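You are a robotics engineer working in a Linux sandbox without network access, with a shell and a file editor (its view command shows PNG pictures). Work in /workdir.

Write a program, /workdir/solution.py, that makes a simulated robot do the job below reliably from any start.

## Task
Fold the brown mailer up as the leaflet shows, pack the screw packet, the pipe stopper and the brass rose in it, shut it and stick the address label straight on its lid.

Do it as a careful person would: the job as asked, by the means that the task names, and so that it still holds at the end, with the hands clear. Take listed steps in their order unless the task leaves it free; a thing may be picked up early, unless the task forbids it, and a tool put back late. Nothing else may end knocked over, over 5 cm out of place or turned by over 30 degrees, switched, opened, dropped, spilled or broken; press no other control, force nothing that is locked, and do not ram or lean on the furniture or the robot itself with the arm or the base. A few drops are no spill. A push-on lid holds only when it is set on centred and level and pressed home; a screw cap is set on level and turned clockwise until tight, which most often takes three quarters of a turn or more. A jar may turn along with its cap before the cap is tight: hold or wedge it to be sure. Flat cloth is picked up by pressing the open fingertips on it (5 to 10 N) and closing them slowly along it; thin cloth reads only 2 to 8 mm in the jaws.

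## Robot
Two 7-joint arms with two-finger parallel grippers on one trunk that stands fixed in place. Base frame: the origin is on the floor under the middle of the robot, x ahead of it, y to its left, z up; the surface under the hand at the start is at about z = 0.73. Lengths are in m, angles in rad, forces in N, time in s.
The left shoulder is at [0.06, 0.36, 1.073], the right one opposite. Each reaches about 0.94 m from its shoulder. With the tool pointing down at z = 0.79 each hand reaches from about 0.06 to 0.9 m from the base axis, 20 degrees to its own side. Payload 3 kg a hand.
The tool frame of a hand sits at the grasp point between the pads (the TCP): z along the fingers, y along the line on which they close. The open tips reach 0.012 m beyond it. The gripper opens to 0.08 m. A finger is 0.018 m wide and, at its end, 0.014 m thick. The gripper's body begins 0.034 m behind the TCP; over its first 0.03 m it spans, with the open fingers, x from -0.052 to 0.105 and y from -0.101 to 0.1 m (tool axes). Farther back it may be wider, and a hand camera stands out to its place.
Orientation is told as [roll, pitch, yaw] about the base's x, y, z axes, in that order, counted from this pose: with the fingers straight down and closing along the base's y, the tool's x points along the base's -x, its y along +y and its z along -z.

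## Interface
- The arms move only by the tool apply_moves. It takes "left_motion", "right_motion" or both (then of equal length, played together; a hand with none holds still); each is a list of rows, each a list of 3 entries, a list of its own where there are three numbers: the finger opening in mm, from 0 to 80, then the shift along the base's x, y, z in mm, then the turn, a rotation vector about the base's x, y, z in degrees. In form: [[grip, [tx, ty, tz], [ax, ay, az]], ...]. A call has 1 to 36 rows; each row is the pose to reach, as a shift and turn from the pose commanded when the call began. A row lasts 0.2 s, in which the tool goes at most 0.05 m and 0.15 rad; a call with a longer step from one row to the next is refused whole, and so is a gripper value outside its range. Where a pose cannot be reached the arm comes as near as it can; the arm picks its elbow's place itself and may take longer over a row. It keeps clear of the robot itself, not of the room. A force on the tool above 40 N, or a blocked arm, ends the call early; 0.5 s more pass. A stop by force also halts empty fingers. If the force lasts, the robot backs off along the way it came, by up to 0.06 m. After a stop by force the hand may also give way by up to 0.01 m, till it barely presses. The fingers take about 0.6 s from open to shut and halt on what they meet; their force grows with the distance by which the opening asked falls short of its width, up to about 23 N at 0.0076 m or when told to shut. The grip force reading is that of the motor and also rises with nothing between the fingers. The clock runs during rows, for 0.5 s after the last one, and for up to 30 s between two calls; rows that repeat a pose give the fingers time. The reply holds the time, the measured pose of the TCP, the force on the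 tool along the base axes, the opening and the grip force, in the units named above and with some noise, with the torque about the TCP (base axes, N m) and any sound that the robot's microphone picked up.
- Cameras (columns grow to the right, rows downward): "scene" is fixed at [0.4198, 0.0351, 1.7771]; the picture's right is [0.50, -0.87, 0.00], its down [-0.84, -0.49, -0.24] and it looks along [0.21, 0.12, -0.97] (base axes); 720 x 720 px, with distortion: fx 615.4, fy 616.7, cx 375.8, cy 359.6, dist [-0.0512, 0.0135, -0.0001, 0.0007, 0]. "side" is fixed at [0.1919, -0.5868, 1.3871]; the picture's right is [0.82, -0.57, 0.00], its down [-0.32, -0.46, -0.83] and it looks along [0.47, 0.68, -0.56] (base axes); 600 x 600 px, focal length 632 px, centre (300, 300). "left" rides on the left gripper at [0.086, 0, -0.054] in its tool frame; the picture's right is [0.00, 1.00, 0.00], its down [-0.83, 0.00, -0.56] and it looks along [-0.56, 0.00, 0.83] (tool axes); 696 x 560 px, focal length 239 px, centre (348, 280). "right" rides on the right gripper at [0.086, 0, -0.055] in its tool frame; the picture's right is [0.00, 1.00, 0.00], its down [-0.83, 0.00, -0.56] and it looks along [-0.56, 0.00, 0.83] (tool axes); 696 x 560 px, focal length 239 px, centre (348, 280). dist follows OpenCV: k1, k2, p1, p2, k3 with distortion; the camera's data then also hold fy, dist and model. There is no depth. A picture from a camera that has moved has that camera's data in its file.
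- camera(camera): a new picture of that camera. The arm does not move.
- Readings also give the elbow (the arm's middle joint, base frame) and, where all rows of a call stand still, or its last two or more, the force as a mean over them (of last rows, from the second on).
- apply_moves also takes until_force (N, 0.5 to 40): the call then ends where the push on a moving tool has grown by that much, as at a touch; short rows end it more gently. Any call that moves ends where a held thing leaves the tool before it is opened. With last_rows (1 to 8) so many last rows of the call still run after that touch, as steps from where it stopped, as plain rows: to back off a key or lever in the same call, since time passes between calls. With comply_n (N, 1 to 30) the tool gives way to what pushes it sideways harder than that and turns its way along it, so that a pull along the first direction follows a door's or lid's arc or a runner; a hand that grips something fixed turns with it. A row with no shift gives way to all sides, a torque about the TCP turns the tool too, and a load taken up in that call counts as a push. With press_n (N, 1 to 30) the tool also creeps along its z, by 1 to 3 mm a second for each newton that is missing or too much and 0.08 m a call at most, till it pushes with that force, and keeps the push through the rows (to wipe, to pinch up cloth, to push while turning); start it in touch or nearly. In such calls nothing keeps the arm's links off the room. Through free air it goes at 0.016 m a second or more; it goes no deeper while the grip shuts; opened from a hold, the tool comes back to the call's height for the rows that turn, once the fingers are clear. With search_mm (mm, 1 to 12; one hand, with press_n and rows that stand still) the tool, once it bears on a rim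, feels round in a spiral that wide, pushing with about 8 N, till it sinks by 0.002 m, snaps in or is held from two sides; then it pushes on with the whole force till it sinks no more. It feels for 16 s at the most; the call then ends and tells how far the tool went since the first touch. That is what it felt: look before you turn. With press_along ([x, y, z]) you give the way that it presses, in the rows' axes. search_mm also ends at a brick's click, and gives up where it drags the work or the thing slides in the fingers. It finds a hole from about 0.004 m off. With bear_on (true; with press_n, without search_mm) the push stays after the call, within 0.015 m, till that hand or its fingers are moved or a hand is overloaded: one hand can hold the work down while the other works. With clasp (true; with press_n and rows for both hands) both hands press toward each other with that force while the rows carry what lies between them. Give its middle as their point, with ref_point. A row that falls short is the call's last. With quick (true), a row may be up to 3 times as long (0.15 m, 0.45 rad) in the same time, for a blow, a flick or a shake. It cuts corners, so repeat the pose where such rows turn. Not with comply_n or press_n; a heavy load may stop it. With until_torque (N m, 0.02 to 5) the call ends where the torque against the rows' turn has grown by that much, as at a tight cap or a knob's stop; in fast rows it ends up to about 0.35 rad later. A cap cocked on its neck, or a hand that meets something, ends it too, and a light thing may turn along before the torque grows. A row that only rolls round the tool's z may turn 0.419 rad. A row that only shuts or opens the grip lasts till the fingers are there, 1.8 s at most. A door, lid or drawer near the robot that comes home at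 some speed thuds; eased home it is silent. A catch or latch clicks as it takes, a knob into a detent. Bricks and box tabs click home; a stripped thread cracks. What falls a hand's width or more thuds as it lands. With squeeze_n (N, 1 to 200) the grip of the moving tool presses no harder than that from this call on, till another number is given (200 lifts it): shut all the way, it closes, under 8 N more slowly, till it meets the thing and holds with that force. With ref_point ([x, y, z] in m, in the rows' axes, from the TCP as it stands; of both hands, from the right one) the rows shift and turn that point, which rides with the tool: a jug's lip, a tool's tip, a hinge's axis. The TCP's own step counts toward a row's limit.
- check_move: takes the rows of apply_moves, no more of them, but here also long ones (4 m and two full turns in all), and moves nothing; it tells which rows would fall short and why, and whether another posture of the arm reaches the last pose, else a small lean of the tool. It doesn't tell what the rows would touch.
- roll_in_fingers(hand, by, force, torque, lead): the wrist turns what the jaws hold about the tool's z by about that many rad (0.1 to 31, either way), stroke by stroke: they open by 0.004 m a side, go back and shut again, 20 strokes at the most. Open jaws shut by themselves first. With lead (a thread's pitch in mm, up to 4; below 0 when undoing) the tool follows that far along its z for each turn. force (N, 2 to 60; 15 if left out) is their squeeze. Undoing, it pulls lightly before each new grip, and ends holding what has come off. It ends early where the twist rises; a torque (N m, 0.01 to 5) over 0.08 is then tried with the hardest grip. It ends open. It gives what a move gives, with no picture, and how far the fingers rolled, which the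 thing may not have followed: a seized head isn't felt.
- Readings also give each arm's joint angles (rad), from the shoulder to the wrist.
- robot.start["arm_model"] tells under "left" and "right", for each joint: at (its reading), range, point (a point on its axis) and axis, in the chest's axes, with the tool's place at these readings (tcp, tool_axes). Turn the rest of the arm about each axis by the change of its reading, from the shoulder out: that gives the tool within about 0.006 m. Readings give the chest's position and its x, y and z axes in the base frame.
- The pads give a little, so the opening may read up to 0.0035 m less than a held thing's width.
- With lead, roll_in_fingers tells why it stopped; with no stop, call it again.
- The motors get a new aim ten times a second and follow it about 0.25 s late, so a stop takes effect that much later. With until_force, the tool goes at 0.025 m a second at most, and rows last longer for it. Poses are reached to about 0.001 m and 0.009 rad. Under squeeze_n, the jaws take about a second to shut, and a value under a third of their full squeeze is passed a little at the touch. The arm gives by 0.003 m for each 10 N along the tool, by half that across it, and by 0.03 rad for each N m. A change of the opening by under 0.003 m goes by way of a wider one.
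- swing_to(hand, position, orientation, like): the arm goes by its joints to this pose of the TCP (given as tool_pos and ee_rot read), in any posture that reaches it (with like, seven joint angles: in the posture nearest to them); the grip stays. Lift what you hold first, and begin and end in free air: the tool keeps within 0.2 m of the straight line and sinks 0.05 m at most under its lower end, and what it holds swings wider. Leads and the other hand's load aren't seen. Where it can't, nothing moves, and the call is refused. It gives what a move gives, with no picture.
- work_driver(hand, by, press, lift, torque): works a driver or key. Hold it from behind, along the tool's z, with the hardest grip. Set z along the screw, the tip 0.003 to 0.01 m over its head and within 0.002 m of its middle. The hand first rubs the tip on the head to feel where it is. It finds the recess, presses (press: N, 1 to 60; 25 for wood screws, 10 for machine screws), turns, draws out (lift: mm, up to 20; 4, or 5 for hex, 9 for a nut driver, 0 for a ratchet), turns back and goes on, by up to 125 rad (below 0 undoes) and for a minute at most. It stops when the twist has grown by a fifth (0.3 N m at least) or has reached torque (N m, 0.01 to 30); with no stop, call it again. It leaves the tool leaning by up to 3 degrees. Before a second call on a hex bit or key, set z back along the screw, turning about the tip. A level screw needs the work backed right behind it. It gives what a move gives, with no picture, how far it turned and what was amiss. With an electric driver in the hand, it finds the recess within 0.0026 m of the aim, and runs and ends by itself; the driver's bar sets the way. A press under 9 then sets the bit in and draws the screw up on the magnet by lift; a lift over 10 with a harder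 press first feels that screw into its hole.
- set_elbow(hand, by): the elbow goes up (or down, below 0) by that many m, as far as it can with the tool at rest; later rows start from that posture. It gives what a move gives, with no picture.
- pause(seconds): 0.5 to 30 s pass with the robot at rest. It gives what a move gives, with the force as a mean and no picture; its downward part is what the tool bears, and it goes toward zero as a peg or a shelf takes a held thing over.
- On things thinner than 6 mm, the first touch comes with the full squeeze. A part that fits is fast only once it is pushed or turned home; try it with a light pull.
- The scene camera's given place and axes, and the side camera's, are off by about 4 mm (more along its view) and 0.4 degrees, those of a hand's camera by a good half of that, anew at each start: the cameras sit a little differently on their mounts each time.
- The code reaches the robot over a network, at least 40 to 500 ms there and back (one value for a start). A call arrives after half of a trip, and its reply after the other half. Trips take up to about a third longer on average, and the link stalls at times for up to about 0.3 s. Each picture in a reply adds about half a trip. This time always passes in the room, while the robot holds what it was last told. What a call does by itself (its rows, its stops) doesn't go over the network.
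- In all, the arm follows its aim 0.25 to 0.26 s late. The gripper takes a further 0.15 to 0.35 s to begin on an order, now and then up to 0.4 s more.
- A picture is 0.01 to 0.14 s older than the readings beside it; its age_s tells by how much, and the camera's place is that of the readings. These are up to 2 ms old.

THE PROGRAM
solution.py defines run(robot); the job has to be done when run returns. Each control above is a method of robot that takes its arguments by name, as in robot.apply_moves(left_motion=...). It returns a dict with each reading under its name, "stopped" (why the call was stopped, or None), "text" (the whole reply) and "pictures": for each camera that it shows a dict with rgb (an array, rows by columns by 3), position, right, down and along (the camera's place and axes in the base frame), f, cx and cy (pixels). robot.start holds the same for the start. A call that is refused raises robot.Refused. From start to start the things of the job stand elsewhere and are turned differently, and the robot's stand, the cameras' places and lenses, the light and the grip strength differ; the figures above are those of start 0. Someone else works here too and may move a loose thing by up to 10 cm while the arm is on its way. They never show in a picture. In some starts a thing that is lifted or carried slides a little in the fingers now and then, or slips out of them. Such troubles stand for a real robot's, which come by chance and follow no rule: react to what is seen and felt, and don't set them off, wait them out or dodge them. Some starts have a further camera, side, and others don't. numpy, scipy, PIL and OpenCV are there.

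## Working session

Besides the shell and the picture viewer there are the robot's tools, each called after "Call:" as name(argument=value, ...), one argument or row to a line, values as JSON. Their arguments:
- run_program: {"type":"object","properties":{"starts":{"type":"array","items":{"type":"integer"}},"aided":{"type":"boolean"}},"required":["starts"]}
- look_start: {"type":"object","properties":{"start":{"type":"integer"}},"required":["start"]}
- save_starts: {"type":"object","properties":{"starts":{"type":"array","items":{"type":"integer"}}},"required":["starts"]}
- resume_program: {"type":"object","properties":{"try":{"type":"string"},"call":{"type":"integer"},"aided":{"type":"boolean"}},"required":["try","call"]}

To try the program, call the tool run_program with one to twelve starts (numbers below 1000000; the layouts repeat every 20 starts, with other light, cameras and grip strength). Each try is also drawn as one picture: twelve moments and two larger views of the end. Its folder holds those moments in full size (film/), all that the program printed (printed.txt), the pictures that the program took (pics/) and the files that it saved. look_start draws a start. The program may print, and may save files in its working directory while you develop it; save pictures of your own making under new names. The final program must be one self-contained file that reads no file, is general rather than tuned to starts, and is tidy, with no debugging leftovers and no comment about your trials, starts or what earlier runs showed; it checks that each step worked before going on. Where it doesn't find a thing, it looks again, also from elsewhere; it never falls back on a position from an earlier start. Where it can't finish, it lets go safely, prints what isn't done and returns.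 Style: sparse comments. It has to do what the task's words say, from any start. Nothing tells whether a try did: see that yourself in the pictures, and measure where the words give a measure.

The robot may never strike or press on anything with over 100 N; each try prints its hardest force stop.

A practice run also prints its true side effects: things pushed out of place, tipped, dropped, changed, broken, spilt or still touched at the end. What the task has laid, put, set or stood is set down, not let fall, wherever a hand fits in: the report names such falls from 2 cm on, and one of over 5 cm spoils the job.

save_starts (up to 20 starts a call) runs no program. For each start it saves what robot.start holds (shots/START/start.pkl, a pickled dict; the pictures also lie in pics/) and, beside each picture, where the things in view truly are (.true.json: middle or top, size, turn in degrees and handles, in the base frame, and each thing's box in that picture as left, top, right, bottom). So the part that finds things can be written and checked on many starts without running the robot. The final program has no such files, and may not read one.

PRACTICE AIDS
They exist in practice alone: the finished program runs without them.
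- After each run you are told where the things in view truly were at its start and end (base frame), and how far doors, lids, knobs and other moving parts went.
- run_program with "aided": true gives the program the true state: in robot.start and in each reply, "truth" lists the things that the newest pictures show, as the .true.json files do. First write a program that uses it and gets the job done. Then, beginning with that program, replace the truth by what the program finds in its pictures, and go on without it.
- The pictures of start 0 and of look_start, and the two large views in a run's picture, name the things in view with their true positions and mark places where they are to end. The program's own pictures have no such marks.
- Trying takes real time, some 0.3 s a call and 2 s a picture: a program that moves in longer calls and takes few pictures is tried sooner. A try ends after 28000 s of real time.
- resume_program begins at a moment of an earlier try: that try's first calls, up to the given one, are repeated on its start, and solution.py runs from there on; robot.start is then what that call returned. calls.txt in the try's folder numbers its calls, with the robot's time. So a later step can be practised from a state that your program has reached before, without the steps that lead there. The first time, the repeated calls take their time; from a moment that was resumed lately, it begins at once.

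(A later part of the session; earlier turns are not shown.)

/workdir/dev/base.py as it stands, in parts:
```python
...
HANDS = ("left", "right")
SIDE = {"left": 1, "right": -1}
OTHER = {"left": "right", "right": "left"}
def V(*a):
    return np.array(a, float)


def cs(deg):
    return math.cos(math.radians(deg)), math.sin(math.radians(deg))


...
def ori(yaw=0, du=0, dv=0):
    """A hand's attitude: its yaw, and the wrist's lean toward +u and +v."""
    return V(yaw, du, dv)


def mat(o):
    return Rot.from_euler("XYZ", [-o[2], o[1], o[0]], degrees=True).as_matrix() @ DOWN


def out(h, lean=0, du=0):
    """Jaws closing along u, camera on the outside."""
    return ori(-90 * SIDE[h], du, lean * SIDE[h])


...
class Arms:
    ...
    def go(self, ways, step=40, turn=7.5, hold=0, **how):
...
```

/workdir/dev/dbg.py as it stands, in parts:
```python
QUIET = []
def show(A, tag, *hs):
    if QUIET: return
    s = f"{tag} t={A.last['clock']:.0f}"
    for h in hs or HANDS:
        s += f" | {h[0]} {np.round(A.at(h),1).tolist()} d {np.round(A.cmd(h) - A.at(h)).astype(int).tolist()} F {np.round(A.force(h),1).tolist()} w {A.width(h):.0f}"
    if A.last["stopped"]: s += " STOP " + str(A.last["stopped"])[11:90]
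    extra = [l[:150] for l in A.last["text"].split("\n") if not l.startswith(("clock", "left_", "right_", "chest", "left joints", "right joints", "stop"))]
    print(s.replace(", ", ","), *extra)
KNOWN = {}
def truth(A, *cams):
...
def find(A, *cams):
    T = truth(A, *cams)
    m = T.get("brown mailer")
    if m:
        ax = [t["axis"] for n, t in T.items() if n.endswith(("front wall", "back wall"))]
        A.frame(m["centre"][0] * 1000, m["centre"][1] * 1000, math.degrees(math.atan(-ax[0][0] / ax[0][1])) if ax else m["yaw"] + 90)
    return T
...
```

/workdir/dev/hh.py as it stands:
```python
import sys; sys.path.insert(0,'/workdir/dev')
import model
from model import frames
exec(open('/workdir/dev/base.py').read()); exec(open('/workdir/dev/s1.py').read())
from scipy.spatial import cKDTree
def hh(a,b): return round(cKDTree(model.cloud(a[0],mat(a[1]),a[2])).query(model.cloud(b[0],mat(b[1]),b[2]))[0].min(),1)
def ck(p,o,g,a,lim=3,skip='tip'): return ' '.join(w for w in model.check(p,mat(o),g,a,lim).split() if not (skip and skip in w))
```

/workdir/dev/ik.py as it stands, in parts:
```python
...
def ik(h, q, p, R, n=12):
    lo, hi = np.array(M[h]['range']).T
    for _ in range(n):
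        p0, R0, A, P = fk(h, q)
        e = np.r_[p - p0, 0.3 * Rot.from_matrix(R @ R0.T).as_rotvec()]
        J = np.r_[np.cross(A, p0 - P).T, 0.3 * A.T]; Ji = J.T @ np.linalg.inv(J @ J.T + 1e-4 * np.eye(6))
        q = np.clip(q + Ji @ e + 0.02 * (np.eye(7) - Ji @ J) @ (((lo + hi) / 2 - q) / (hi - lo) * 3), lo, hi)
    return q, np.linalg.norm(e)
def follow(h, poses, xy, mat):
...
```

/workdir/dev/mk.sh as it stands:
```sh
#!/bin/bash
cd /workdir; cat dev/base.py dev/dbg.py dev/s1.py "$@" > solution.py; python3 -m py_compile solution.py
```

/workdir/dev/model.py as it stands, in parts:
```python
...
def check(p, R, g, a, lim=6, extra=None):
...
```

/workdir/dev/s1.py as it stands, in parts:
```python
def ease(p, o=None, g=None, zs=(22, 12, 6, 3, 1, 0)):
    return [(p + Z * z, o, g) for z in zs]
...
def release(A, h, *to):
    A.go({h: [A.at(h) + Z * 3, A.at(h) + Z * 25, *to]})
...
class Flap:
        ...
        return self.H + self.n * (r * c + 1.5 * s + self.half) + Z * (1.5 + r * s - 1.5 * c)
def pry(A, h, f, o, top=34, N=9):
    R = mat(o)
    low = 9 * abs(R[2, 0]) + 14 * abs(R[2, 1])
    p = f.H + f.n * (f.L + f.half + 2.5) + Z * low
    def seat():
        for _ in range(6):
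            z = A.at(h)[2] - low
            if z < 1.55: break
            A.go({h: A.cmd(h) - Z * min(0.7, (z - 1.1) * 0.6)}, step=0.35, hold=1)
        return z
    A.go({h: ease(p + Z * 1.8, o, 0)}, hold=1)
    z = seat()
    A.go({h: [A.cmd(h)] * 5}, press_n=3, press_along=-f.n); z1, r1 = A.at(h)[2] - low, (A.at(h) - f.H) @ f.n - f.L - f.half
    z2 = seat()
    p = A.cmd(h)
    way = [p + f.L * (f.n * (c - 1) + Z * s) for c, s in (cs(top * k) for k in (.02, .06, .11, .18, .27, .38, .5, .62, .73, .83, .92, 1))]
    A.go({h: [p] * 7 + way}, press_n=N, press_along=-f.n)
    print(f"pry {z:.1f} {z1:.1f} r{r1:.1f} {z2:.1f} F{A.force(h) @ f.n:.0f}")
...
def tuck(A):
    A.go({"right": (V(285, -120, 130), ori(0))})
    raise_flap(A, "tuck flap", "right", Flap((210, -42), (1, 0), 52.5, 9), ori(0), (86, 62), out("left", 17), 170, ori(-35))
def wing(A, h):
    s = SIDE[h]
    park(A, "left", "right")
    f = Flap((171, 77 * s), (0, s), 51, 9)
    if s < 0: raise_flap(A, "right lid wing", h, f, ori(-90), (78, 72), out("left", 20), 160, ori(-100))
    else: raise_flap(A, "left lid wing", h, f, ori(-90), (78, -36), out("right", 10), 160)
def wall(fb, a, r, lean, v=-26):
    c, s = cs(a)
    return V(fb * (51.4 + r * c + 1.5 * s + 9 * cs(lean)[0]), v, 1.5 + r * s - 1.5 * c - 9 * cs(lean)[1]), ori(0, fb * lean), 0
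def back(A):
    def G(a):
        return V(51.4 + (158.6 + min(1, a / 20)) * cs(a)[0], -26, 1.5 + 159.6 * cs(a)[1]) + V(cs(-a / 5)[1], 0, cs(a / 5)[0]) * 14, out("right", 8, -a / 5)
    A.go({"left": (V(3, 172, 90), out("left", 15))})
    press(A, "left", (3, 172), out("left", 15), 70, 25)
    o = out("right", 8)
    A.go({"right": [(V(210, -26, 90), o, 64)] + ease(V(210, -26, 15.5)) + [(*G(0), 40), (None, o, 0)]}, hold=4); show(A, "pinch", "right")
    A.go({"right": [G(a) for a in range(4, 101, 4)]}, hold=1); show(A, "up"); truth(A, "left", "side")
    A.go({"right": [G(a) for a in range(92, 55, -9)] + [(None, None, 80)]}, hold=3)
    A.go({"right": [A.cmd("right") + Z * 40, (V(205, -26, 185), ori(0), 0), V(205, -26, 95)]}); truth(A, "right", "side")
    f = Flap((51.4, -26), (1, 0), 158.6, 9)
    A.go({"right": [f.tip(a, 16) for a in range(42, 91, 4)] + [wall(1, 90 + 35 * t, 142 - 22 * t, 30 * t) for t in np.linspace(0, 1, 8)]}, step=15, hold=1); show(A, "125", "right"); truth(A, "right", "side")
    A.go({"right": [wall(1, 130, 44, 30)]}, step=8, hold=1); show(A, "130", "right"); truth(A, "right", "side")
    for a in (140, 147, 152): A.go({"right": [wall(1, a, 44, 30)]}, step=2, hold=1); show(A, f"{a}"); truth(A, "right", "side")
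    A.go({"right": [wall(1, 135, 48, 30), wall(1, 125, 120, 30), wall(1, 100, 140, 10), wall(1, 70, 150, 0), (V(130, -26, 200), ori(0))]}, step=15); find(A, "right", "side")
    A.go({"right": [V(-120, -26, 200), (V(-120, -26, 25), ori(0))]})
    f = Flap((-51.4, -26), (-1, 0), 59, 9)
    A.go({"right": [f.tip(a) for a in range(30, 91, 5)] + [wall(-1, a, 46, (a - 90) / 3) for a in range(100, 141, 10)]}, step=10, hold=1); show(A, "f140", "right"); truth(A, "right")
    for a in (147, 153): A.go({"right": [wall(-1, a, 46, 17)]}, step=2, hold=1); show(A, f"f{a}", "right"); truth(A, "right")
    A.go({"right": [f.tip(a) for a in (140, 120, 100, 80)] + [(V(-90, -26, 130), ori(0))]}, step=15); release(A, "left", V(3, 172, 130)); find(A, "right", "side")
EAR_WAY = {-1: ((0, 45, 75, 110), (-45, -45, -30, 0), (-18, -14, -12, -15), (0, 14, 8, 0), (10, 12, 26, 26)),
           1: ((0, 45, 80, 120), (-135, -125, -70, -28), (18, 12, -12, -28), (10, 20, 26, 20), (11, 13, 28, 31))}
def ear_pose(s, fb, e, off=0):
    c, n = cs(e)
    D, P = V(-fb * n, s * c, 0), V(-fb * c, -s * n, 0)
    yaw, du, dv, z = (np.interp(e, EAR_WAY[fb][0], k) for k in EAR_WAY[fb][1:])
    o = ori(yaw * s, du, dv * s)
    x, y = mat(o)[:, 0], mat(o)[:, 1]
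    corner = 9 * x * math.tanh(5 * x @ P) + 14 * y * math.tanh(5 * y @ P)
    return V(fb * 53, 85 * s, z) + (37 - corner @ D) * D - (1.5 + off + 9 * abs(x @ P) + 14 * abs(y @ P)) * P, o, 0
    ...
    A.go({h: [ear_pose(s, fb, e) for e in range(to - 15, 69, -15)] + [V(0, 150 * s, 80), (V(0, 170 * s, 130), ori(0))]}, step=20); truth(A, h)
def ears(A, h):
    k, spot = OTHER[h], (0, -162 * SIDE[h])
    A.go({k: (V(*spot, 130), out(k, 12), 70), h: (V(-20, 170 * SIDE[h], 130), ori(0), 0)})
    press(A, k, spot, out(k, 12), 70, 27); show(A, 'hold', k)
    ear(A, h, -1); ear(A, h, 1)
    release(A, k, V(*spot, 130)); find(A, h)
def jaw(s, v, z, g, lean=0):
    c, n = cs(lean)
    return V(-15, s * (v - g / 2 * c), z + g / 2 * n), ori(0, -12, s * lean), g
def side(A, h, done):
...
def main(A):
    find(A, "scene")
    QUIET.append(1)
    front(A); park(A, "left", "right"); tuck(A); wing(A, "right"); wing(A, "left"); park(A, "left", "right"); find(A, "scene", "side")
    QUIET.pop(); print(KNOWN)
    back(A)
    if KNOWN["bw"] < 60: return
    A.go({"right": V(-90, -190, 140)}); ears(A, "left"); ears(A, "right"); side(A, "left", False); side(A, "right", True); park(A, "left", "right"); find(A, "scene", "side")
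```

Call:
run_program(
  starts=[8],
  aided=true,
)

```text
start 8: the program ran to its end; ended at 462 s after 302 calls; force stops 1, the hardest at 40 N; side effects: parcel right inner is still touched; picture: runs/048_start8/film.png
truly, at the start (base frame, m): brown mailer middle [0.438, -0.04, 0.743], turned -90.0 degrees; screw packet middle [0.523, 0.224, 0.75], turned -109.0 degrees; brown mailer inside top [0.442, -0.04, 0.745], turned -90.0 degrees; pipe stopper middle [0.415, 0.3, 0.75], turned -7.0 degrees; brass rose middle [0.649, 0.3, 0.75], turned -109.0 degrees; address label middle [0.493, -0.34, 0.817], turned -90.0 degrees; brown mailer left inner wall middle [0.438, 0.143, 0.743], turned to -0.0 degrees (shut 90.0, open 0.0); brown mailer right lid wing middle [0.599, -0.138, 0.743], turned to 0.0 degrees (shut 90.0, open 0.0); brown mailer left wall top middle [0.438, 0.111, 0.743], turned to -0.0 degrees (shut 90.0, open 0.0); brown mailer right back ear middle [0.518, -0.147, 0.743], turned to 0.0 degrees (shut 90.0, open 0.0); label feeder middle [0.554, -0.34, 0.779], turned -90.0 degrees; brown mailer left outer wall middle [0.438, 0.078, 0.743], turned to 0.0 degrees (shut 90.0, open 0.0); brown mailer lid middle [0.598, -0.04, 0.743], turned to -0.0 degrees (shut 90.0, open 0.0); brown mailer tuck flap middle [0.674, -0.04, 0.743], turned to -0.0 degrees (shut 90.0, open 0.0); brown mailer left back ear middle [0.518, 0.068, 0.743], turned to 0.0 degrees (shut 90.0, open 0.0); brown mailer back wall middle [0.519, -0.04, 0.743], turned to -0.0 degrees (shut 90.0, open 0.0)
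truly, at the end (base frame, m): brown mailer middle [0.454, -0.052, 0.744], turned -89.0 degrees; screw packet middle [0.523, 0.224, 0.75], turned -109.0 degrees; brown mailer inside top [0.458, -0.052, 0.745], turned -89.0 degrees; pipe stopper middle [0.415, 0.3, 0.75], turned -7.0 degrees; brass rose middle [0.649, 0.3, 0.75], turned -109.0 degrees; address label middle [0.494, -0.34, 0.817], turned -90.0 degrees; brown mailer right wall top middle [0.457, -0.203, 0.744], turned to -0.5 degrees (shut 90.0, open 0.0); brown mailer right inner wall middle [0.458, -0.235, 0.743], turned to 0.5 degrees (shut 90.0, open 0.0); brown mailer right outer wall middle [0.457, -0.17, 0.744], turned to 0.0 degrees (shut 90.0, open 0.0); brown mailer left inner wall middle [0.45, 0.131, 0.744], turned to -0.0 degrees (shut 90.0, open 0.0); brown mailer left wall top middle [0.45, 0.099, 0.744], turned to -0.0 degrees (shut 90.0, open 0.0); brown mailer right front ear middle [0.377, -0.161, 0.744], turned to 0.1 degrees (shut 90.0, open 0.0); brown mailer right back ear middle [0.536, -0.157, 0.744], turned to 0.1 degrees (shut 90.0, open 0.0); brown mailer left outer wall middle [0.451, 0.066, 0.744], turned to 0.0 degrees (shut 90.0, open 0.0); brown mailer left front ear middle [0.372, 0.054, 0.744], turned to 0.0 degrees (shut 90.0, open 0.0); brown mailer left back ear middle [0.531, 0.057, 0.744], turned to 0.3 degrees (shut 90.0, open 0.0)
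truly, parts that move: brown mailer left inner wall turns from 90 (shut) to 0 (open) degrees: -0 at the start, -0 to 8.6 on the way, -0 at the end; brown mailer right lid wing turns from 90 (shut) to 0 (open) degrees: 0 at the start, 0 to 0.1 on the way, 0.1 at the end; brown mailer left wall top turns from 90 (shut) to 0 (open) degrees: -0 at the start, -0 to 8.2 on the way, -0 at the end; brown mailer right back ear turns from 90 (shut) to 0 (open) degrees: 0 at the start, 0 to 0.1 on the way, 0.1 at the end; brown mailer left outer wall turns from 90 (shut) to 0 (open) degrees: 0 at the start, 0 to 1.6 on the way, 0 at the end; brown mailer lid turns from 90 (shut) to 0 (open) degrees: -0 at the start, -0 to 1.9 on the way, 0 at the end; brown mailer tuck flap turns from 90 (shut) to 0 (open) degrees: -0 at the start, -0.4 to 14.3 on the way, 0 at the end; brown mailer left back ear turns from 90 (shut) to 0 (open) degrees: 0 at the start, 0 to 0.3 on the way, 0.3 at the end

front wall
B z0.6 F5 a14/0; D z0.9 F6 a14/0; A z1.2 F8 a13/0; E z1.4 F6 a13/0; C z0.8 F11 a13/0; 
C z1.1 F11 a13/0; E z0.9 F7 a13/0; A z0.8 F7 a13/0; D z1.4 F9 a11/0; B z1.1 F6 a13/0; 

tuck flap
B z0.8 F8 a10/-0; D z3.1 F3 a-0/-0; A z-1.4 F10 a10/-0; E z1.4 F8 a9/-0; C z1.2 F12 a14/-0; 
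C z3.1 F-0 a-0/-0; E z1.1 F10 a11/-0; A z1.0 F9 a10/-0; D z0.3 F11 a11/-0; B z1.5 F9 a11/-0; 

left inner wall
B z1.4 F7 a7/1; D z0.9 F9 a8/1; A z1.3 F7 a6/1; E z1.2 F9 a8/1; C z0.8 F14 a8/1; 
C z1.2 F9 a9/1; {'fw': 0, 'l': 0, 'tf': 0, 'liw': 1, 'lwt': 1, 'low': 0}
TROUBLE stopped in row 3 (left hand): the force on the tool passed its limit at 40 N (the readings are from after the stop); the commanded pose is now the measured one
ABORT t=460 | l [-24.4,225.5,0.8] d [0,0,0] F [-0.3,-0.2,0.0] w 14 | r [-6.2,-166.9,5.5] d [0,0,0] F [1.6,0.2,0.3] w 76 STOP row 3 (left hand): the force on the tool passed its limit at 40 N (the readings
   T: box [2,-7,2] y1 t0
```

```bash
cd /workdir
python3 - <<'E'
import re
s=open('dev/s1.py').read()
s=s.replace("(.02, .06, .11, .18, .27, .38, .5, .62, .73, .83, .92, 1)","(.15, .4, .7, 1)").replace("top=34, N=9","top=36, N=10")
s=s.replace('(86, 62), out("left", 17), 170, ori(-35))','(86, 62), out("left", 17), 80)')
s=s.replace('tuck(A); wing(A, "right"); wing(A, "left"); park','tuck(A); park')
s=re.sub(r"EAR_WAY = .*?\n.*?\n", """EAR_WAY = {-1: ((0, 45, 75, 110), (-45, -45, -30, 0), (-8, -6, -4, -6), (8, 14, 8, 0), (10, 12, 26, 26)),
           1: ((0, 45, 80, 120), (-110, -100, -50, 0), (6, 4, -6, -12), (22, 24, 22, 4), (13, 14, 28, 28))}
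""", s)
s=s.replace("ori(0, -12, s * lean), g","ori(0, -6, s * lean), g")
s=s.replace("(a - 90) / 3)","(a - 90) / 5)").replace("wall(-1, a, 46, 17)","wall(-1, a, 46, 10)")
open('dev/s1.py','w').write(s)
E
cat > /tmp/c.py <<'E'
exec(open('/workdir/dev/hh.py').read())
import ik
for fb,n in ((-1,'fearL'),(1,'bearL')):
  for e in range(-15,161,15):
    p,o,g=ear_pose(1,fb,e)
    print(fb,e,np.round(p),np.round(o),ck(p,o,g,{'front':84,'back':84,'tuck':45,'fearL':85,n:e},5), '|', model.check(p,mat(o),g,{'front':84,'back':84,'tuck':45,'fearL':85,n:e},0))
for xy in ((388,-40),(388,10),(435,-121),(588,-90),(588,-40),(488,60),(538,-140)):
  for h in HANDS:
    s=SIDE[h]
    P=[(V(0,170*s,130),ori(0),0)]+[ear_pose(s,-1,e) for e in range(-15,161,15)]+[(V(0,170*s,130),ori(0),0)]+[ear_pose(s,1,e) for e in range(-15,161,15)]
    P+=[(V(0,170*s,130),ori(0),0),jaw(s,91,48,80,25),jaw(s,91,24,10),wall(-1,150,46,10),wall(1,150,44,30)]
    r=ik.follow(h,P,xy,mat)
    print(xy,h,'q6min %.2f'%min(q[5] for q,e in r),[ (i,round(e*1000)) for i,(q,e) in enumerate(r) if e>0.002])
E
python3 /tmp/c.py
```

```text
-1 -15 [-80. 116.  10.] [-45.  -8.   8.] f+up/fearL:-4.0 | f+up/fearL:-4.0 f+tip/fearL:-0.6
-1 0 [-71. 118.  10.] [-45.  -8.   8.] f+up/fearL:-2.6 body/fearL:4.7 | f+up/fearL:-2.6
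-1 15 [-61. 117.  11.] [-45.  -7.  10.] f+up/fearL:-1.0 body/fearL:4.0 | f+up/fearL:-1.0 f+tip/fearL:-0.0
-1 30 [-51. 116.  11.] [-45.  -7.  12.] f+up/fearL:1.5 body/fearL:3.4 f-up/fearL:4.8 | 
-1 45 [-34. 118.  12.] [-45.  -6.  14.] body/fearL:2.2 f-up/fearL:2.5 f+up/fearL:2.7 body/front:3.5 | f-tip/fearL:-0.1
-1 60 [-21. 121.  19.] [-38.  -5.  11.] f-up/fearL:1.0 | f-tip/fearL:-0.1
-1 75 [-18. 112.  26.] [-30.  -4.   8.] f-up/fearL:-0.3 | f-up/fearL:-0.3 f-tip/fearL:-0.2
-1 90 [-20. 102.  26.] [-17.  -5.   5.] f-up/fearL:-1.4 | f-up/fearL:-1.4
-1 105 [-9. 91. 26.] [-4. -6.  1.] f-up/fearL:-3.3 | f-up/fearL:-3.3 f-tip/fearL:-0.5
-1 120 [-11.  82.  26.] [ 0. -6.  0.] f-up/fearL:-2.8 | f-up/fearL:-2.8 f-tip/fearL:-0.6
-1 135 [-17.  74.  26.] [ 0. -6.  0.] f-up/fearL:-1.9 | f-up/fearL:-1.9 f-tip/fearL:-0.1
-1 150 [-24.  68.  26.] [ 0. -6.  0.] f-up/fearL:-1.2 | f-up/fearL:-1.2
1 -15 [ 79. 119.  13.] [-110.    6.   22.] block/wingL:-6.6 f-up/bearL:-6.4 wrist/wingL:0.3 body/wingL:1.1 | block/wingL:-6.6 f-up/bearL:-6.4 f-tip/bearL:-2.1
1 0 [ 71. 124.  13.] [-110.    6.   22.] block/wingL:-12.4 f-up/bearL:-2.7 wrist/wingL:-0.2 body/wingL:2.8 | block/wingL:-12.4 f-up/bearL:-2.7 f-tip/bearL:-0.5 wrist/wingL:-0.2
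1 15 [ 61. 125.  13.] [-107.    5.   23.] block/wingL:-11.2 f-up/bearL:-0.8 wrist/wingL:-0.7 body/wingL:0.5 | block/wingL:-11.2 f-up/bearL:-0.8 wrist/wingL:-0.7 f-tip/bearL:-0.1
1 30 [ 51. 122.  14.] [-103.    5.   23.] block/wingL:-4.8 body/wingL:-3.0 wrist/wingL:-1.6 f-up/bearL:0.9 | block/wingL:-4.8 body/wingL:-3.0 wrist/wingL:-1.6 f-tip/bearL:-0.1
1 45 [ 43. 118.  14.] [-100.    4.   24.] body/wingL:-7.3 wrist/wingL:-3.8 block/wingL:1.2 f-up/bearL:2.6 | body/wingL:-7.3 wrist/wingL:-3.8 f-tip/bearL:-0.2
1 60 [ 34. 115.  20.] [-79.  -0.  23.] body/wingL:-5.1 block/wingL:0.6 wrist/wingL:1.5 f-up/bearL:2.6 | body/wingL:-5.1 f-tip/bearL:-0.3
1 75 [ 25. 110.  26.] [-57.  -5.  22.] block/wingL:-0.7 f-up/bearL:2.8 body/wingL:3.7 | block/wingL:-0.7 f-tip/bearL:-0.5
1 90 [ 17. 102.  28.] [-38.  -8.  18.] block/wingL:0.1 f-up/bearL:2.9 | 
1 105 [13. 93. 28.] [-19. -10.  11.] block/wingL:1.9 f-up/bearL:2.6 f-up/fearL:4.7 | f-tip/bearL:-0.1
1 120 [12. 82. 28.] [  0. -12.   4.] f-up/bearL:2.3 | 
1 135 [17. 74. 28.] [  0. -12.   4.] block/wingL:2.5 block/lid:2.7 f-up/bearL:3.2 | 
1 150 [24. 67. 28.] [  0. -12.   4.] block/wingL:-3.3 block/lid:-3.2 wrist/tuck:2.5 cam/front:2.8 f-up/bearL:3.9 | block/wingL:-3.3 block/lid:-3.2
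(388, -40) left q6min -0.29 []
(388, -40) right q6min -0.58 [(26, 49), (30, 267)]
(388, 10) left q6min -0.58 [(26, 55), (29, 30), (30, 338)]
(388, 10) right q6min -0.58 [(26, 60), (29, 12), (30, 303)]
(435, -121) left q6min -0.09 []
(435, -121) right q6min -0.46 []
(588, -90) left q6min 0.11 [(30, 19)]
(588, -90) right q6min -0.03 []
(588, -40) left q6min 0.05 []
(588, -40) right q6min -0.01 []
(488, 60) left q6min -0.21 []
(488, 60) right q6min -0.09 []
(538, -140) left q6min 0.09 [(30, 11)]
(538, -140) right q6min -0.14 []
```

```bash
cd /workdir; python3 - <<'E'
import re
s=open('dev/s1.py').read()
a=s.index("EAR_WAY ="); b=s.index("def ears(")
s=s[:a]+'''EAR_WAY = {-1: ((0, 45, 75, 110), (-45, -45, -30, 0), (-12, -9, -7, -9), (6, 14, 8, 0), (10, 12, 26, 26)),
           1: ((0, 40, 80, 120), (-90, -80, -35, 0), (0, 0, -7, -13), (21, 23, 16, 3), (12, 13, 25, 28))}
def ear_pose(s, fb, e, off=0):
    c, n = cs(e)
    D, P = V(-fb * n, s * c, 0), V(-fb * c, -s * n, 0)
    yaw, du, dv, z = (np.interp(e, EAR_WAY[fb][0], k) for k in EAR_WAY[fb][1:])
    o = ori(yaw * s, du, dv * s)
    x, y = mat(o)[:, 0], mat(o)[:, 1]
    g, half = (56, 7) if fb > 0 else (0, 14)
    corner = 9 * x * math.tanh(5 * x @ P) + half * y * math.tanh(5 * y @ P)
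    p = V(fb * 53, 85 * s, z) + (37 - corner @ D) * D - (1.5 + off + 9 * abs(x @ P) + half * abs(y @ P)) * P
    return p - y * s * (g / 2 + half - 14 * (g == 0)), o, g
def ear(A, h, fb, to=160):
    s = SIDE[h]
    p, o, g = ear_pose(s, fb, -12, 8)
    A.go({h: [(V(0, 180 * s, 130), o, g), V(*p[:2], 70) + V(0, 55 * s, 0), p + V(0, 35 * s, 10), p]})
    for es in (range(-10, 41, 5), range(45, 101, 5), range(105, to + 1, 5)):
        A.go({h: [ear_pose(s, fb, e) for e in es]}, step=10, hold=1); show(A, "ear", h); truth(A, h, "scene", OTHER[h])
    A.go({h: [ear_pose(s, fb, e) for e in range(to - 15, 89, -15)] + [V(-10, 95 * s, 85), (V(-10, 170 * s, 130), ori(0))]}, step=20); truth(A, h)
'''+s[b:]
s=s.replace("ear(A, h, -1); ear(A, h, 1)","ear(A, h, 1); ear(A, h, -1)")
open('dev/s1.py','w').write(s)
E
cat > /tmp/c.py <<'E'
exec(open('/workdir/dev/hh.py').read())
for e in range(-15,166,15):
    p,o,g=ear_pose(1,1,e)
    print(e,np.round(p),np.round(o),model.check(p,mat(o),g,{'front':84,'back':84,'tuck':45,'bearL':e},6))
for e in range(-15,166,15):
    p,o,g=ear_pose(1,-1,e)
    print(e,np.round(p),np.round(o),model.check(p,mat(o),g,{'front':84,'back':84,'tuck':45,'bearL':85,'fearL':e},4))
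E
python3 /tmp/c.py
```

```text
-15 [ 36. 113.  12.] [-90.   0.  21.] body/wingL:-12.8 wrist/wingL:-4.0 f+up/bearL:-2.9 f+tip/bearL:-2.1 body/fearL:4.3 f-tip/outerL:4.7 body/bearL:5.2 block/wingL:5.8
0 [ 26. 122.  12.] [-90.   0.  21.] body/wingL:-4.4 f+tip/bearL:-1.6 f+up/bearL:-1.1 f+tip/outerL:4.3 f-tip/outerL:4.3
15 [ 17. 125.  13.] [-86.   0.  22.] f+tip/bearL:-0.1 f+up/bearL:1.5 body/wingL:3.4 f+tip/outerL:4.6 f-tip/outerL:5.6
30 [  7. 122.  14.] [-82.   0.  22.] f+tip/bearL:0.1 f+up/bearL:2.6 f+tip/outerL:4.4
45 [ -1. 113.  18.] [-74.  -1.  22.] f+tip/bearL:0.1 f-up/fearL:2.3 f+up/bearL:3.1 f-tip/fearL:5.4 f+tip/outerL:5.4
60 [-6. 97. 24.] [-58.  -4.  20.] f+tip/bearL:-0.2 f-up/fearL:0.3 f-up/front:3.1 f+up/bearL:3.5 f-tip/fearL:3.7 f-tip/front:3.9
75 [-7. 80. 29.] [-41.  -6.  17.] f+tip/bearL:-0.3 f+up/bearL:3.7 f-up/front:5.3
90 [-4. 65. 30.] [-26.  -8.  13.] f+tip/bearL:-0.3 f+up/bearL:3.5
105 [ 2. 52. 30.] [-13. -11.   8.] f+tip/bearL:-0.0 f+up/bearL:3.8
120 [12. 40. 30.] [  0. -13.   3.] f+tip/bearL:0.1 f+up/bearL:4.0
135 [17. 32. 30.] [  0. -13.   3.] f+tip/bearL:0.2 block/lid:3.6 f+up/bearL:4.3 wrist/tuck:5.5
150 [24. 26. 30.] [  0. -13.   3.] block/lid:-2.1 wrist/tuck:-1.5 f+tip/bearL:0.5 cam/front:3.4 f+up/bearL:4.4
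165 [33. 21. 30.] [  0. -13.   3.] wrist/tuck:-9.6 block/lid:-8.8 f+tip/bearL:0.9 cam/front:1.5 f+up/bearL:5.0
-15 [-80. 116.  10.] [-45. -12.   6.] f+up/fearL:-2.2 f+tip/fearL:0.0
0 [-70. 118.  10.] [-45. -12.   6.] f+up/fearL:-1.0 f+tip/fearL:0.1
15 [-61. 117.  11.] [-45. -11.   9.] f+tip/fearL:0.1 f+up/fearL:0.4
30 [-51. 116.  11.] [-45. -10.  11.] f+tip/fearL:0.1 f+up/fearL:2.2 f-tip/fearL:2.6
45 [-34. 119.  12.] [-45.  -9.  14.] f-tip/fearL:-0.1 f+tip/fearL:0.2 body/fearL:2.3 body/front:2.6 f-up/fearL:2.9 f+up/fearL:3.2
60 [-21. 121.  19.] [-38.  -8.  11.] f-tip/fearL:-0.1 f-up/fearL:1.4 f+tip/fearL:3.3
75 [-18. 112.  26.] [-30.  -7.   8.] f-tip/fearL:-0.2 f-up/fearL:-0.0
90 [-19. 102.  26.] [-17.  -8.   5.] f-up/fearL:-1.6 f-tip/fearL:-0.1
105 [-9. 91. 26.] [-4. -9.  1.] f-up/fearL:-3.7 f-tip/fearL:-0.6
120 [-11.  82.  26.] [ 0. -9.  0.] f-up/fearL:-3.2 f-tip/fearL:-0.9
135 [-17.  74.  26.] [ 0. -9.  0.] f-up/fearL:-2.6 f-tip/fearL:-1.0
150 [-24.  68.  26.] [ 0. -9.  0.] f-up/fearL:-2.3 f-tip/fearL:-0.7
165 [-33.  62.  26.] [ 0. -9.  0.] f-up/fearL:-1.3 f-tip/fearL:-0.6 f+up/fearL:1.8 f+tip/fearL:2.5
```

```bash
cd /workdir; python3 - <<'E'
s=open('dev/s1.py').read()
s=s.replace("g, half = (56, 7) if fb > 0 else (0, 14)","g, half, r = (48, 7, np.interp(e, (0, 35), (46, 37))) if fb > 0 else (0, 14, 37)")
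s=s.replace("(37 - corner @ D)","(r - corner @ D)").replace("ear_pose(s, fb, -12, 8)","ear_pose(s, fb, 0, 12)").replace("range(-10, 41, 5), range(45, 101","range(0, 41, 5), range(45, 101")
open('dev/s1.py','w').write(s)
E
python3 /tmp/c.py | head -6; dev/mk.sh
```

```text
-15 [ 43. 122.  12.] [-90.   0.  21.] body/wingL:-4.7 wrist/wingL:-2.2 f+tip/bearL:-1.3 f+up/bearL:-0.5 block/wingL:0.2 f-tip/outerL:4.3
0 [ 30. 131.  12.] [-90.   0.  21.] f+tip/bearL:-1.6 f+up/bearL:-0.6 body/wingL:3.8 f+tip/outerL:4.3 f-tip/outerL:4.7
15 [ 20. 131.  13.] [-86.   0.  22.] f+tip/bearL:-0.1 f+up/bearL:1.5 f+tip/outerL:4.3 f-tip/outerL:5.6
30 [ 10. 124.  14.] [-82.   0.  22.] f+tip/bearL:-0.1 f+up/bearL:2.5 f+tip/outerL:4.7
45 [  2. 114.  17.] [-74.  -1.  22.] f+tip/bearL:0.1 f+up/bearL:3.1 f+tip/outerL:5.4
60 [-3. 99. 23.] [-58.  -4.  20.] f+tip/bearL:-0.2 f+up/bearL:3.5 f-up/fearL:4.6
```

Call:
run_program(
  starts=[8],
  aided=true,
)

```text
start 8: the program crashed; ended at 154 s after 85 calls; force stops 0; side effects: none; picture: runs/049_start8/film.png
truly, at the start (base frame, m): brown mailer middle [0.438, -0.04, 0.743], turned -90.0 degrees; screw packet middle [0.523, 0.224, 0.75], turned -109.0 degrees; brown mailer inside top [0.442, -0.04, 0.745], turned -90.0 degrees; pipe stopper middle [0.415, 0.3, 0.75], turned -7.0 degrees; brass rose middle [0.649, 0.3, 0.75], turned -109.0 degrees; address label middle [0.493, -0.34, 0.817], turned -90.0 degrees; brown mailer left inner wall middle [0.438, 0.143, 0.743], turned to -0.0 degrees (shut 90.0, open 0.0); brown mailer right lid wing middle [0.599, -0.138, 0.743], turned to 0.0 degrees (shut 90.0, open 0.0); brown mailer left wall top middle [0.438, 0.111, 0.743], turned to -0.0 degrees (shut 90.0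, open 0.0); brown mailer right back ear middle [0.518, -0.147, 0.743], turned to 0.0 degrees (shut 90.0, open 0.0); label feeder middle [0.554, -0.34, 0.779], turned -90.0 degrees; brown mailer left outer wall middle [0.438, 0.078, 0.743], turned to 0.0 degrees (shut 90.0, open 0.0); brown mailer lid middle [0.598, -0.04, 0.743], turned to -0.0 degrees (shut 90.0, open 0.0); brown mailer tuck flap middle [0.674, -0.04, 0.743], turned to -0.0 degrees (shut 90.0, open 0.0); brown mailer left back ear middle [0.518, 0.068, 0.743], turned to 0.0 degrees (shut 90.0, open 0.0); brown mailer back wall middle [0.519, -0.04, 0.743], turned to -0.0 degrees (shut 90.0, open 0.0)
truly, at the end (base frame, m): brown mailer middle [0.445, -0.039, 0.744], turned -90.0 degrees; screw packet middle [0.523, 0.224, 0.75], turned -109.0 degrees; brown mailer inside top [0.449, -0.039, 0.745], turned -90.0 degrees; pipe stopper middle [0.415, 0.3, 0.75], turned -7.0 degrees; brass rose middle [0.649, 0.3, 0.75], turned -109.0 degrees; address label middle [0.493, -0.34, 0.817], turned -90.0 degrees; brown mailer front wall middle [0.389, -0.04, 0.772], turned to 82.7 degrees (shut 90.0, open 0.0); brown mailer left inner wall middle [0.443, 0.144, 0.743], turned to 0.5 degrees (shut 90.0, open 0.0); brown mailer left wall top middle [0.443, 0.112, 0.744], turned to -0.6 degrees (shut 90.0, open 0.0); brown mailer left front ear middle [0.387, 0.068, 0.771], turned to -5.3 degrees (shut 90.0, open 0.0); brown mailer right front ear middle [0.388, -0.147, 0.771], turned to -5.3 degrees (shut 90.0, open 0.0); brown mailer left outer wall middle [0.444, 0.079, 0.744], turned to 0.0 degrees (shut 90.0, open 0.0); brown mailer left back ear middle [0.523, 0.069, 0.744], turned to 0.3 degrees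 (shut 90.0, open 0.0); brown mailer right outer wall middle [0.445, -0.157, 0.744], turned to 0.0 degrees (shut 90.0, open 0.0); brown mailer right wall top middle [0.446, -0.19, 0.744], turned to -0.0 degrees (shut 90.0, open 0.0); teal job board middle [0.513, -0.04, 0.736], turned -90.0 degrees
truly, parts that move: brown mailer left inner wall turns from 90 (shut) to 0 (open) degrees: -0 at the start, -0 to 0.7 on the way, 0.5 at the end; brown mailer right lid wing turns from 90 (shut) to 0 (open) degrees: 0 at the start, 0 to 0.1 on the way, 0 at the end; brown mailer left wall top turns from 90 (shut) to 0 (open) degrees: -0 at the start, -0.6 to -0 on the way, -0.6 at the end; brown mailer right back ear turns from 90 (shut) to 0 (open) degrees: 0 at the start, 0 to 0 on the way, 0 at the end; brown mailer left outer wall turns from 90 (shut) to 0 (open) degrees: 0 at the start, -0.4 to 0.1 on the way, 0 at the end; brown mailer lid turns from 90 (shut) to 0 (open) degrees: -0 at the start, -0.2 to 3.7 on the way, -0.2 at the end; brown mailer tuck flap turns from 90 (shut) to 0 (open) degrees: -0 at the start, -0 to 77.4 on the way, 28.7 at the end; brown mailer left back ear turns from 90 (shut) to 0 (open) degrees: 0 at the start, 0 to 0.3 on the way, 0.3 at the end
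   T: box [438,-40,1] y0 t0
pry 0.9 1.5 r-1.6 1.5 F-0
pry 1.3 1.4 r0.8 1.4 F6
{'fw': 38, 'tf': 39}
pinch t=95 | r [207.9,-24.8,13.7] d [2,-1,2] F [0.0,0.2,-0.5] w 0
up t=101 | l [4.2,171.7,5.0] d [-1,0,-8] F [-3.2,0.1,23.9] w 70 | r [16.5,-23.5,170.3] d [2,-2,2] F [0.1,0.3,0.0] w 0
   T: box [1,0,2] y0 t0
   T: tf=29 box [1,0,2] y0 t0
125 t=116 | r [-10.5,-25.0,96.3] d [2,-1,0] F [0.2,0.8,-0.2] w 0
   T: box [1,0,2] y0 t0
130 t=120 | r [30.2,-24.4,30.5] d [2,-2,1] F [-1.0,-0.4,0.1] w 0
   T: box [2,0,2] y0 t0
140 t=123 | l [5.0,171.8,5.2] d [-2,0,-9] F [-1.4,0.2,23.2] w 70 | r [24.9,-24.8,24.7] d [2,-1,2] F [-0.2,-0.2,-0.8] w 0
   T: box [2,0,2] y0 t0
147 t=126 | l [5.2,171.8,5.0] d [-2,0,-8] F [-0.6,-0.6,24.2] w 70 | r [21.5,-24.8,21.3] d [2,-1,1] F [-1.0,0.5,0.0] w 0
   T: box [2,0,2] y0 t0
152 t=128 | l [5.2,171.8,5.0] d [-2,0,-8] F [-1.1,0.6,23.2] w 70 | r [19.5,-25.1,17.6] d [2,-1,1] F [0.0,-0.2,-0.7] w 0
   T: box [2,0,2] y0 t0
   T: box [2,0,2] y0 t0
f140 t=143 | r [-27.1,-23.5,30.8] d [1,-2,0] F [-4.0,-0.8,5.6] w 0
   T: fw=137 lfe=-3 rfe=-3 box [2,0,1] y1 t0
f147 t=145 | r [-24.5,-23.7,28.5] d [2,-2,-2] F [-5.4,0.4,8.7] w 0
   T: fw=141 lfe=-9 rfe=-9 box [3,0,1] y1 t0
f153 t=147 | r [-21.8,-23.7,26.4] d [2,-2,-4] F [-8.7,-1.8,11.9] w 0
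   T: fw=145 lfe=-18 rfe=-18 box [3,0,1] y1 t0
   T: fw=83 lfe=-5 rfe=-5 box [2,0,2] y0 t0
Traceback (most recent call last):
  File "solution.py", line 167, in run
    try: main(A)
         ~~~~^^^
  File "solution.py", line 322, in main
    if KNOWN["bw"] < 60: return
       ~~~~~^^^^^^
KeyError: 'bw'
```

```bash
cd /workdir
python3 - <<'E'
s=open('dev/s1.py').read()
s=s.replace('(86, 62), out("left", 17), 80)','(86, 62), out("left", 17), 115)')
s=s.replace('[(V(210, -26, 90), o, 64)] + ease(V(210, -26, 15.5)) + [(*G(0), 40), (None, o, 0)]','[(V(213, -26, 90), o, 78)] + ease(V(213, -26, 15.5)) + [(*G(0), 40), (None, o, 0)]')
s=s.replace('V(cs(-a / 5)[1], 0, cs(a / 5)[0]) * 14, out("right", 8, -a / 5)','V(cs(-a / 8)[1], 0, cs(a / 8)[0]) * 14, out("right", 8, -a / 8)')
s=s.replace("if z < 1.55: break","if z < goal + 0.4: break").replace("(z - 1.1) * 0.6","(z - goal) * 0.6").replace("    def seat():","    goal = 0.8 if low > 0.5 else 1.1\n    def seat():")
s=s.replace('if KNOWN["bw"] < 60','if KNOWN.get("bw", 0) < 60')
s=s.replace('''    QUIET.pop(); print(KNOWN)
    back(A)
''','''    print(KNOWN)
    back(A); QUIET.pop(); print(KNOWN)
''')
open('dev/s1.py','w').write(s)
E
dev/mk.sh
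```

```text
(no output)
```

Call:
run_program(
  starts=[8],
  aided=true,
)

```text
start 8: the program ran to its end; ended at 236 s after 132 calls; force stops 1, the hardest at 40 N; side effects: parcel label is still touched; parcel left inner is still touched; picture: runs/050_start8/film.png
truly, at the start (base frame, m): brown mailer middle [0.438, -0.04, 0.743], turned -90.0 degrees; screw packet middle [0.523, 0.224, 0.75], turned -109.0 degrees; brown mailer inside top [0.442, -0.04, 0.745], turned -90.0 degrees; pipe stopper middle [0.415, 0.3, 0.75], turned -7.0 degrees; brass rose middle [0.649, 0.3, 0.75], turned -109.0 degrees; address label middle [0.493, -0.34, 0.817], turned -90.0 degrees; brown mailer left inner wall middle [0.438, 0.143, 0.743], turned to -0.0 degrees (shut 90.0, open 0.0); brown mailer right lid wing middle [0.599, -0.138, 0.743], turned to 0.0 degrees (shut 90.0, open 0.0); brown mailer left wall top middle [0.438, 0.111, 0.743], turned to -0.0 degrees (shut 90.0, open 0.0); brown mailer right back ear middle [0.518, -0.147, 0.743], turned to 0.0 degrees (shut 90.0, open 0.0); label feeder middle [0.554, -0.34, 0.779], turned -90.0 degrees; brown mailer left outer wall middle [0.438, 0.078, 0.743], turned to 0.0 degrees (shut 90.0, open 0.0); brown mailer lid middle [0.598, -0.04, 0.743], turned to -0.0 degrees (shut 90.0, open 0.0); brown mailer tuck flap middle [0.674, -0.04, 0.743], turned to -0.0 degrees (shut 90.0, open 0.0); brown mailer left back ear middle [0.518, 0.068, 0.743], turned to 0.0 degrees (shut 90.0, open 0.0); brown mailer back wall middle [0.519, -0.04, 0.743], turned to -0.0 degrees (shut 90.0, open 0.0)
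truly, at the end (base frame, m): brown mailer middle [0.445, -0.039, 0.743], turned -90.0 degrees; screw packet middle [0.523, 0.224, 0.75], turned -109.0 degrees; brown mailer inside top [0.449, -0.039, 0.745], turned -90.0 degrees; pipe stopper middle [0.415, 0.3, 0.75], turned -7.0 degrees; brass rose middle [0.649, 0.3, 0.75], turned -109.0 degrees; address label middle [0.493, -0.342, 0.818], turned -90.0 degrees; brown mailer left wall top middle [0.445, 0.111, 0.744], turned to -0.4 degrees (shut 90.0, open 0.0); brown mailer left inner wall middle [0.445, 0.143, 0.743], turned to 0.4 degrees (shut 90.0, open 0.0); brown mailer left outer wall middle [0.445, 0.079, 0.744], turned to 0.0 degrees (shut 90.0, open 0.0); brown mailer right inner wall middle [0.445, -0.222, 0.744], turned to 0.7 degrees (shut 90.0, open 0.0); brown mailer right wall top middle [0.445, -0.19, 0.744], turned to -0.7 degrees (shut 90.0, open 0.0); brown mailer right back ear middle [0.508, -0.147, 0.769], turned to -5.8 degrees (shut 90.0, open 0.0); brown mailer left back ear middle [0.485, 0.049, 0.778], turned to 80.3 degrees (shut 90.0, open 0.0); brown mailer left front ear middle [0.406, 0.047, 0.777], turned to 85.6 degrees (shut 90.0, open 0.0); brown mailer right outer wall middle [0.445, -0.158, 0.744], turned to 0.1 degrees (shut 90.0, open 0.0); brown mailer right lid wing middle [0.534, -0.138, 0.846], turned to 0.0 degrees (shut 90.0, open 0.0)
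truly, parts that move: brown mailer left inner wall turns from 90 (shut) to 0 (open) degrees: -0 at the start, -0 to 0.9 on the way, 0.4 at the end; brown mailer right lid wing turns from 90 (shut) to 0 (open) degrees: 0 at the start, 0 to 0 on the way, 0 at the end; brown mailer left wall top turns from 90 (shut) to 0 (open) degrees: -0 at the start, -0.7 to -0 on the way, -0.4 at the end; brown mailer right back ear turns from 90 (shut) to 0 (open) degrees: 0 at the start, -19.1 to 0 on the way, -5.8 at the end; brown mailer left outer wall turns from 90 (shut) to 0 (open) degrees: 0 at the start, -0.3 to 0.3 on the way, 0 at the end; brown mailer lid turns from 90 (shut) to 0 (open) degrees: -0 at the start, -0 to 7.5 on the way, 1.2 at the end; brown mailer tuck flap turns from 90 (shut) to 0 (open) degrees: -0 at the start, -0 to 112.8 on the way, 33 at the end; brown mailer left back ear turns from 90 (shut) to 0 (open) degrees: 0 at the start, -19.1 to 146.3 on the way, 80.3 at the end
   T: box [438,-40,1] y0 t0
pry 0.7 1.2 r-1.5 1.2 F-0
pry 0.9 0.9 r1.0 0.9 F7
{'fw': 39, 'tf': 58}
{'fw': 82, 'tf': 32, 'bw': 84, 'l': 1, 'lbe': -6, 'rbe': -19, 'lfe': -3, 'rfe': -3}
hold t=171 | r [-1.0,-160.5,4.6] d [1,-2,-9] F [-2.8,2.9,29.8] w 70
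ear t=179 | l [5.6,118.2,16.0] d [0,0,-1] F [0.5,1.1,0.1] w 48
   T: lbe=40 rbe=-6 box [1,0,2] y0 t0
ear t=184 | l [1.1,59.3,28.7] d [0,0,1] F [0.7,1.1,-0.3] w 48
   T: bw=77 lbe=98 box [1,0,3] y0 t1
ear t=189 | l [31.0,26.6,30.6] d [-1,0,-1] F [-0.1,0.2,-0.5] w 48
   T: bw=66 lbe=146 box [2,0,1] y0 t0
   T: box [2,0,2] y0 t0
ear t=202 | l [-40.2,116.8,12.1] d [0,0,0] F [-1.6,1.6,-0.6] w 0
   T: lbe=80 lfe=36 box [3,0,2] y0 t0
ear t=207 | l [-12.8,92.3,26.6] d [0,2,-1] F [-0.6,2.1,-0.3] w 0
   T: fw=84 lfe=120 row=2 box [3,0,5] y0 t2
ear t=212 | l [-28.3,63.0,24.9] d [-1,1,1] F [0.2,1.7,-0.2] w 0
   T: bw=69 fw=73 lfe=155 row=-0 box [2,0,2] y0 t0
   T: lfe=86 box [2,0,2] y0 t0
   T: box [1,0,1] y0 t0
hold t=230 | l [0.5,161.3,4.6] d [0,0,-11] F [-6.8,1.6,31.6] w 70
{'fw': 73, 'tf': 32, 'bw': 69, 'l': 1, 'lbe': 80, 'rbe': -6, 'lfe': 86, 'rfe': -3, 'row': 0}
TROUBLE stopped in row 18 (right hand): the force on the tool passed its limit at 40 N (the readings are from after the stop); the commanded pose is now the measured one
ABORT t=234 | l [1.3,161.7,5.2] d [0,0,0] F [-0.5,1.0,0.4] w 70 | r [41.1,-178.7,51.8] d [0,0,0] F [-0.3,0.5,-0.5] w 48 STOP row 18 (right hand): the force on the tool passed its limit at 40 N (the readin
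   T: box [2,0,1] y0 t0
```

```bash
cd /workdir
python3 - <<'E'
s=open('dev/s1.py').read()
s=s.replace("1: ((0, 40, 80, 120), (-90, -80, -35, 0)","1: ((0, 40, 80, 120), (-72, -58, -28, 0)").replace("(48, 7, np.interp","(62, 7, np.interp")
s=s.replace("[(V(0, 180 * s, 130), o, g), V(*p[:2], 70) + V(0, 55 * s, 0), p + V(0, 35 * s, 10), p]","[(V(0, 180 * s, 130), o, g), p + V(0, 50 * s, 100), p + V(0, 16 * s, 20), p]")
s=s.replace('''    release(A, k, V(*spot, 130)); find(A, h)
def jaw''','''    if h == "right": square(A, h)
    release(A, k, V(*spot, 130)); find(A, h)
def square(A, h):
    s = SIDE[h]
    o = ori(-72 * s, 0, 10 * s)
    A.go({h: [(V(10, 170 * s, 150), o, 78), V(75, 160 * s, 125), V(75, 108 * s, 115), V(2, 108 * s, 115)]}, step=15, hold=1); show(A, "sqb", h); truth(A, h, "scene")
    A.go({h: [V(30, 108 * s, 115), V(30, 160 * s, 130), (V(-105, 120 * s, 110), ori(0), 0), V(-105, 35 * s, 80), V(-105, 35 * s, 42), V(-60, 35 * s, 42)]}, step=15, hold=1); show(A, "sqf", h); truth(A, h, "scene")
    A.go({h: [V(-85, 35 * s, 45), V(-85, 60 * s, 120), V(-20, 170 * s, 130)]}); truth(A, h, "scene")
def jaw''')
s=s.replace('back(A); QUIET.pop(); print(KNOWN)','back(A); print(KNOWN)').replace('ears(A, "left"); ears','ears(A, "left"); QUIET.pop(); print(KNOWN); ears')
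open('dev/s1.py','w').write(s)
E
python3 /tmp/c.py | head -12; dev/mk.sh
```

```text
-15 [ 40. 112.  16.] [-72.   0.  21.] body/wingL:-9.1 block/wingL:-8.4 wrist/wingL:-6.4 f+tip/bearL:-0.1 f+up/bearL:2.1
0 [ 28. 115.  16.] [-72.   0.  21.] body/wingL:-3.1 block/wingL:0.2 f+tip/bearL:0.5 wrist/wingL:1.7 f+up/bearL:2.7 f+tip/outerL:5.1
15 [ 18. 110.  18.] [-67.   0.  22.] body/wingL:-0.7 f+tip/bearL:0.5 f+up/bearL:3.0 f+tip/outerL:4.1 block/wingL:4.5
30 [  8. 105.  20.] [-62.   0.  22.] f+tip/bearL:0.1 f+up/bearL:3.4 f+tip/outerL:3.6 body/wingL:4.6
45 [ 0. 99. 22.] [-54.  -1.  22.] f+tip/bearL:-0.1 f+up/bearL:3.9 f+tip/outerL:4.9 f-up/fearL:5.6
60 [-4. 87. 27.] [-43.  -4.  20.] f+tip/bearL:-0.3 f+up/bearL:3.4
75 [-5. 74. 31.] [-32.  -6.  17.] f+tip/bearL:-0.2 f+up/bearL:3.9
90 [-3. 61. 32.] [-21.  -8.  13.] f+tip/bearL:-0.1 f+up/bearL:3.4
105 [ 3. 48. 31.] [-10. -11.   8.] f+tip/bearL:-0.0 f+up/bearL:3.9
120 [12. 37. 30.] [  0. -13.   3.] f+tip/bearL:0.1 f+up/bearL:4.0
135 [17. 29. 30.] [  0. -13.   3.] f+tip/bearL:0.2 block/lid:3.6 f+up/bearL:4.3 wrist/tuck:5.5
150 [24. 23. 30.] [  0. -13.   3.] block/lid:-2.1 wrist/tuck:-1.5 f+tip/bearL:0.5 cam/front:3.5 f+up/bearL:4.4
```

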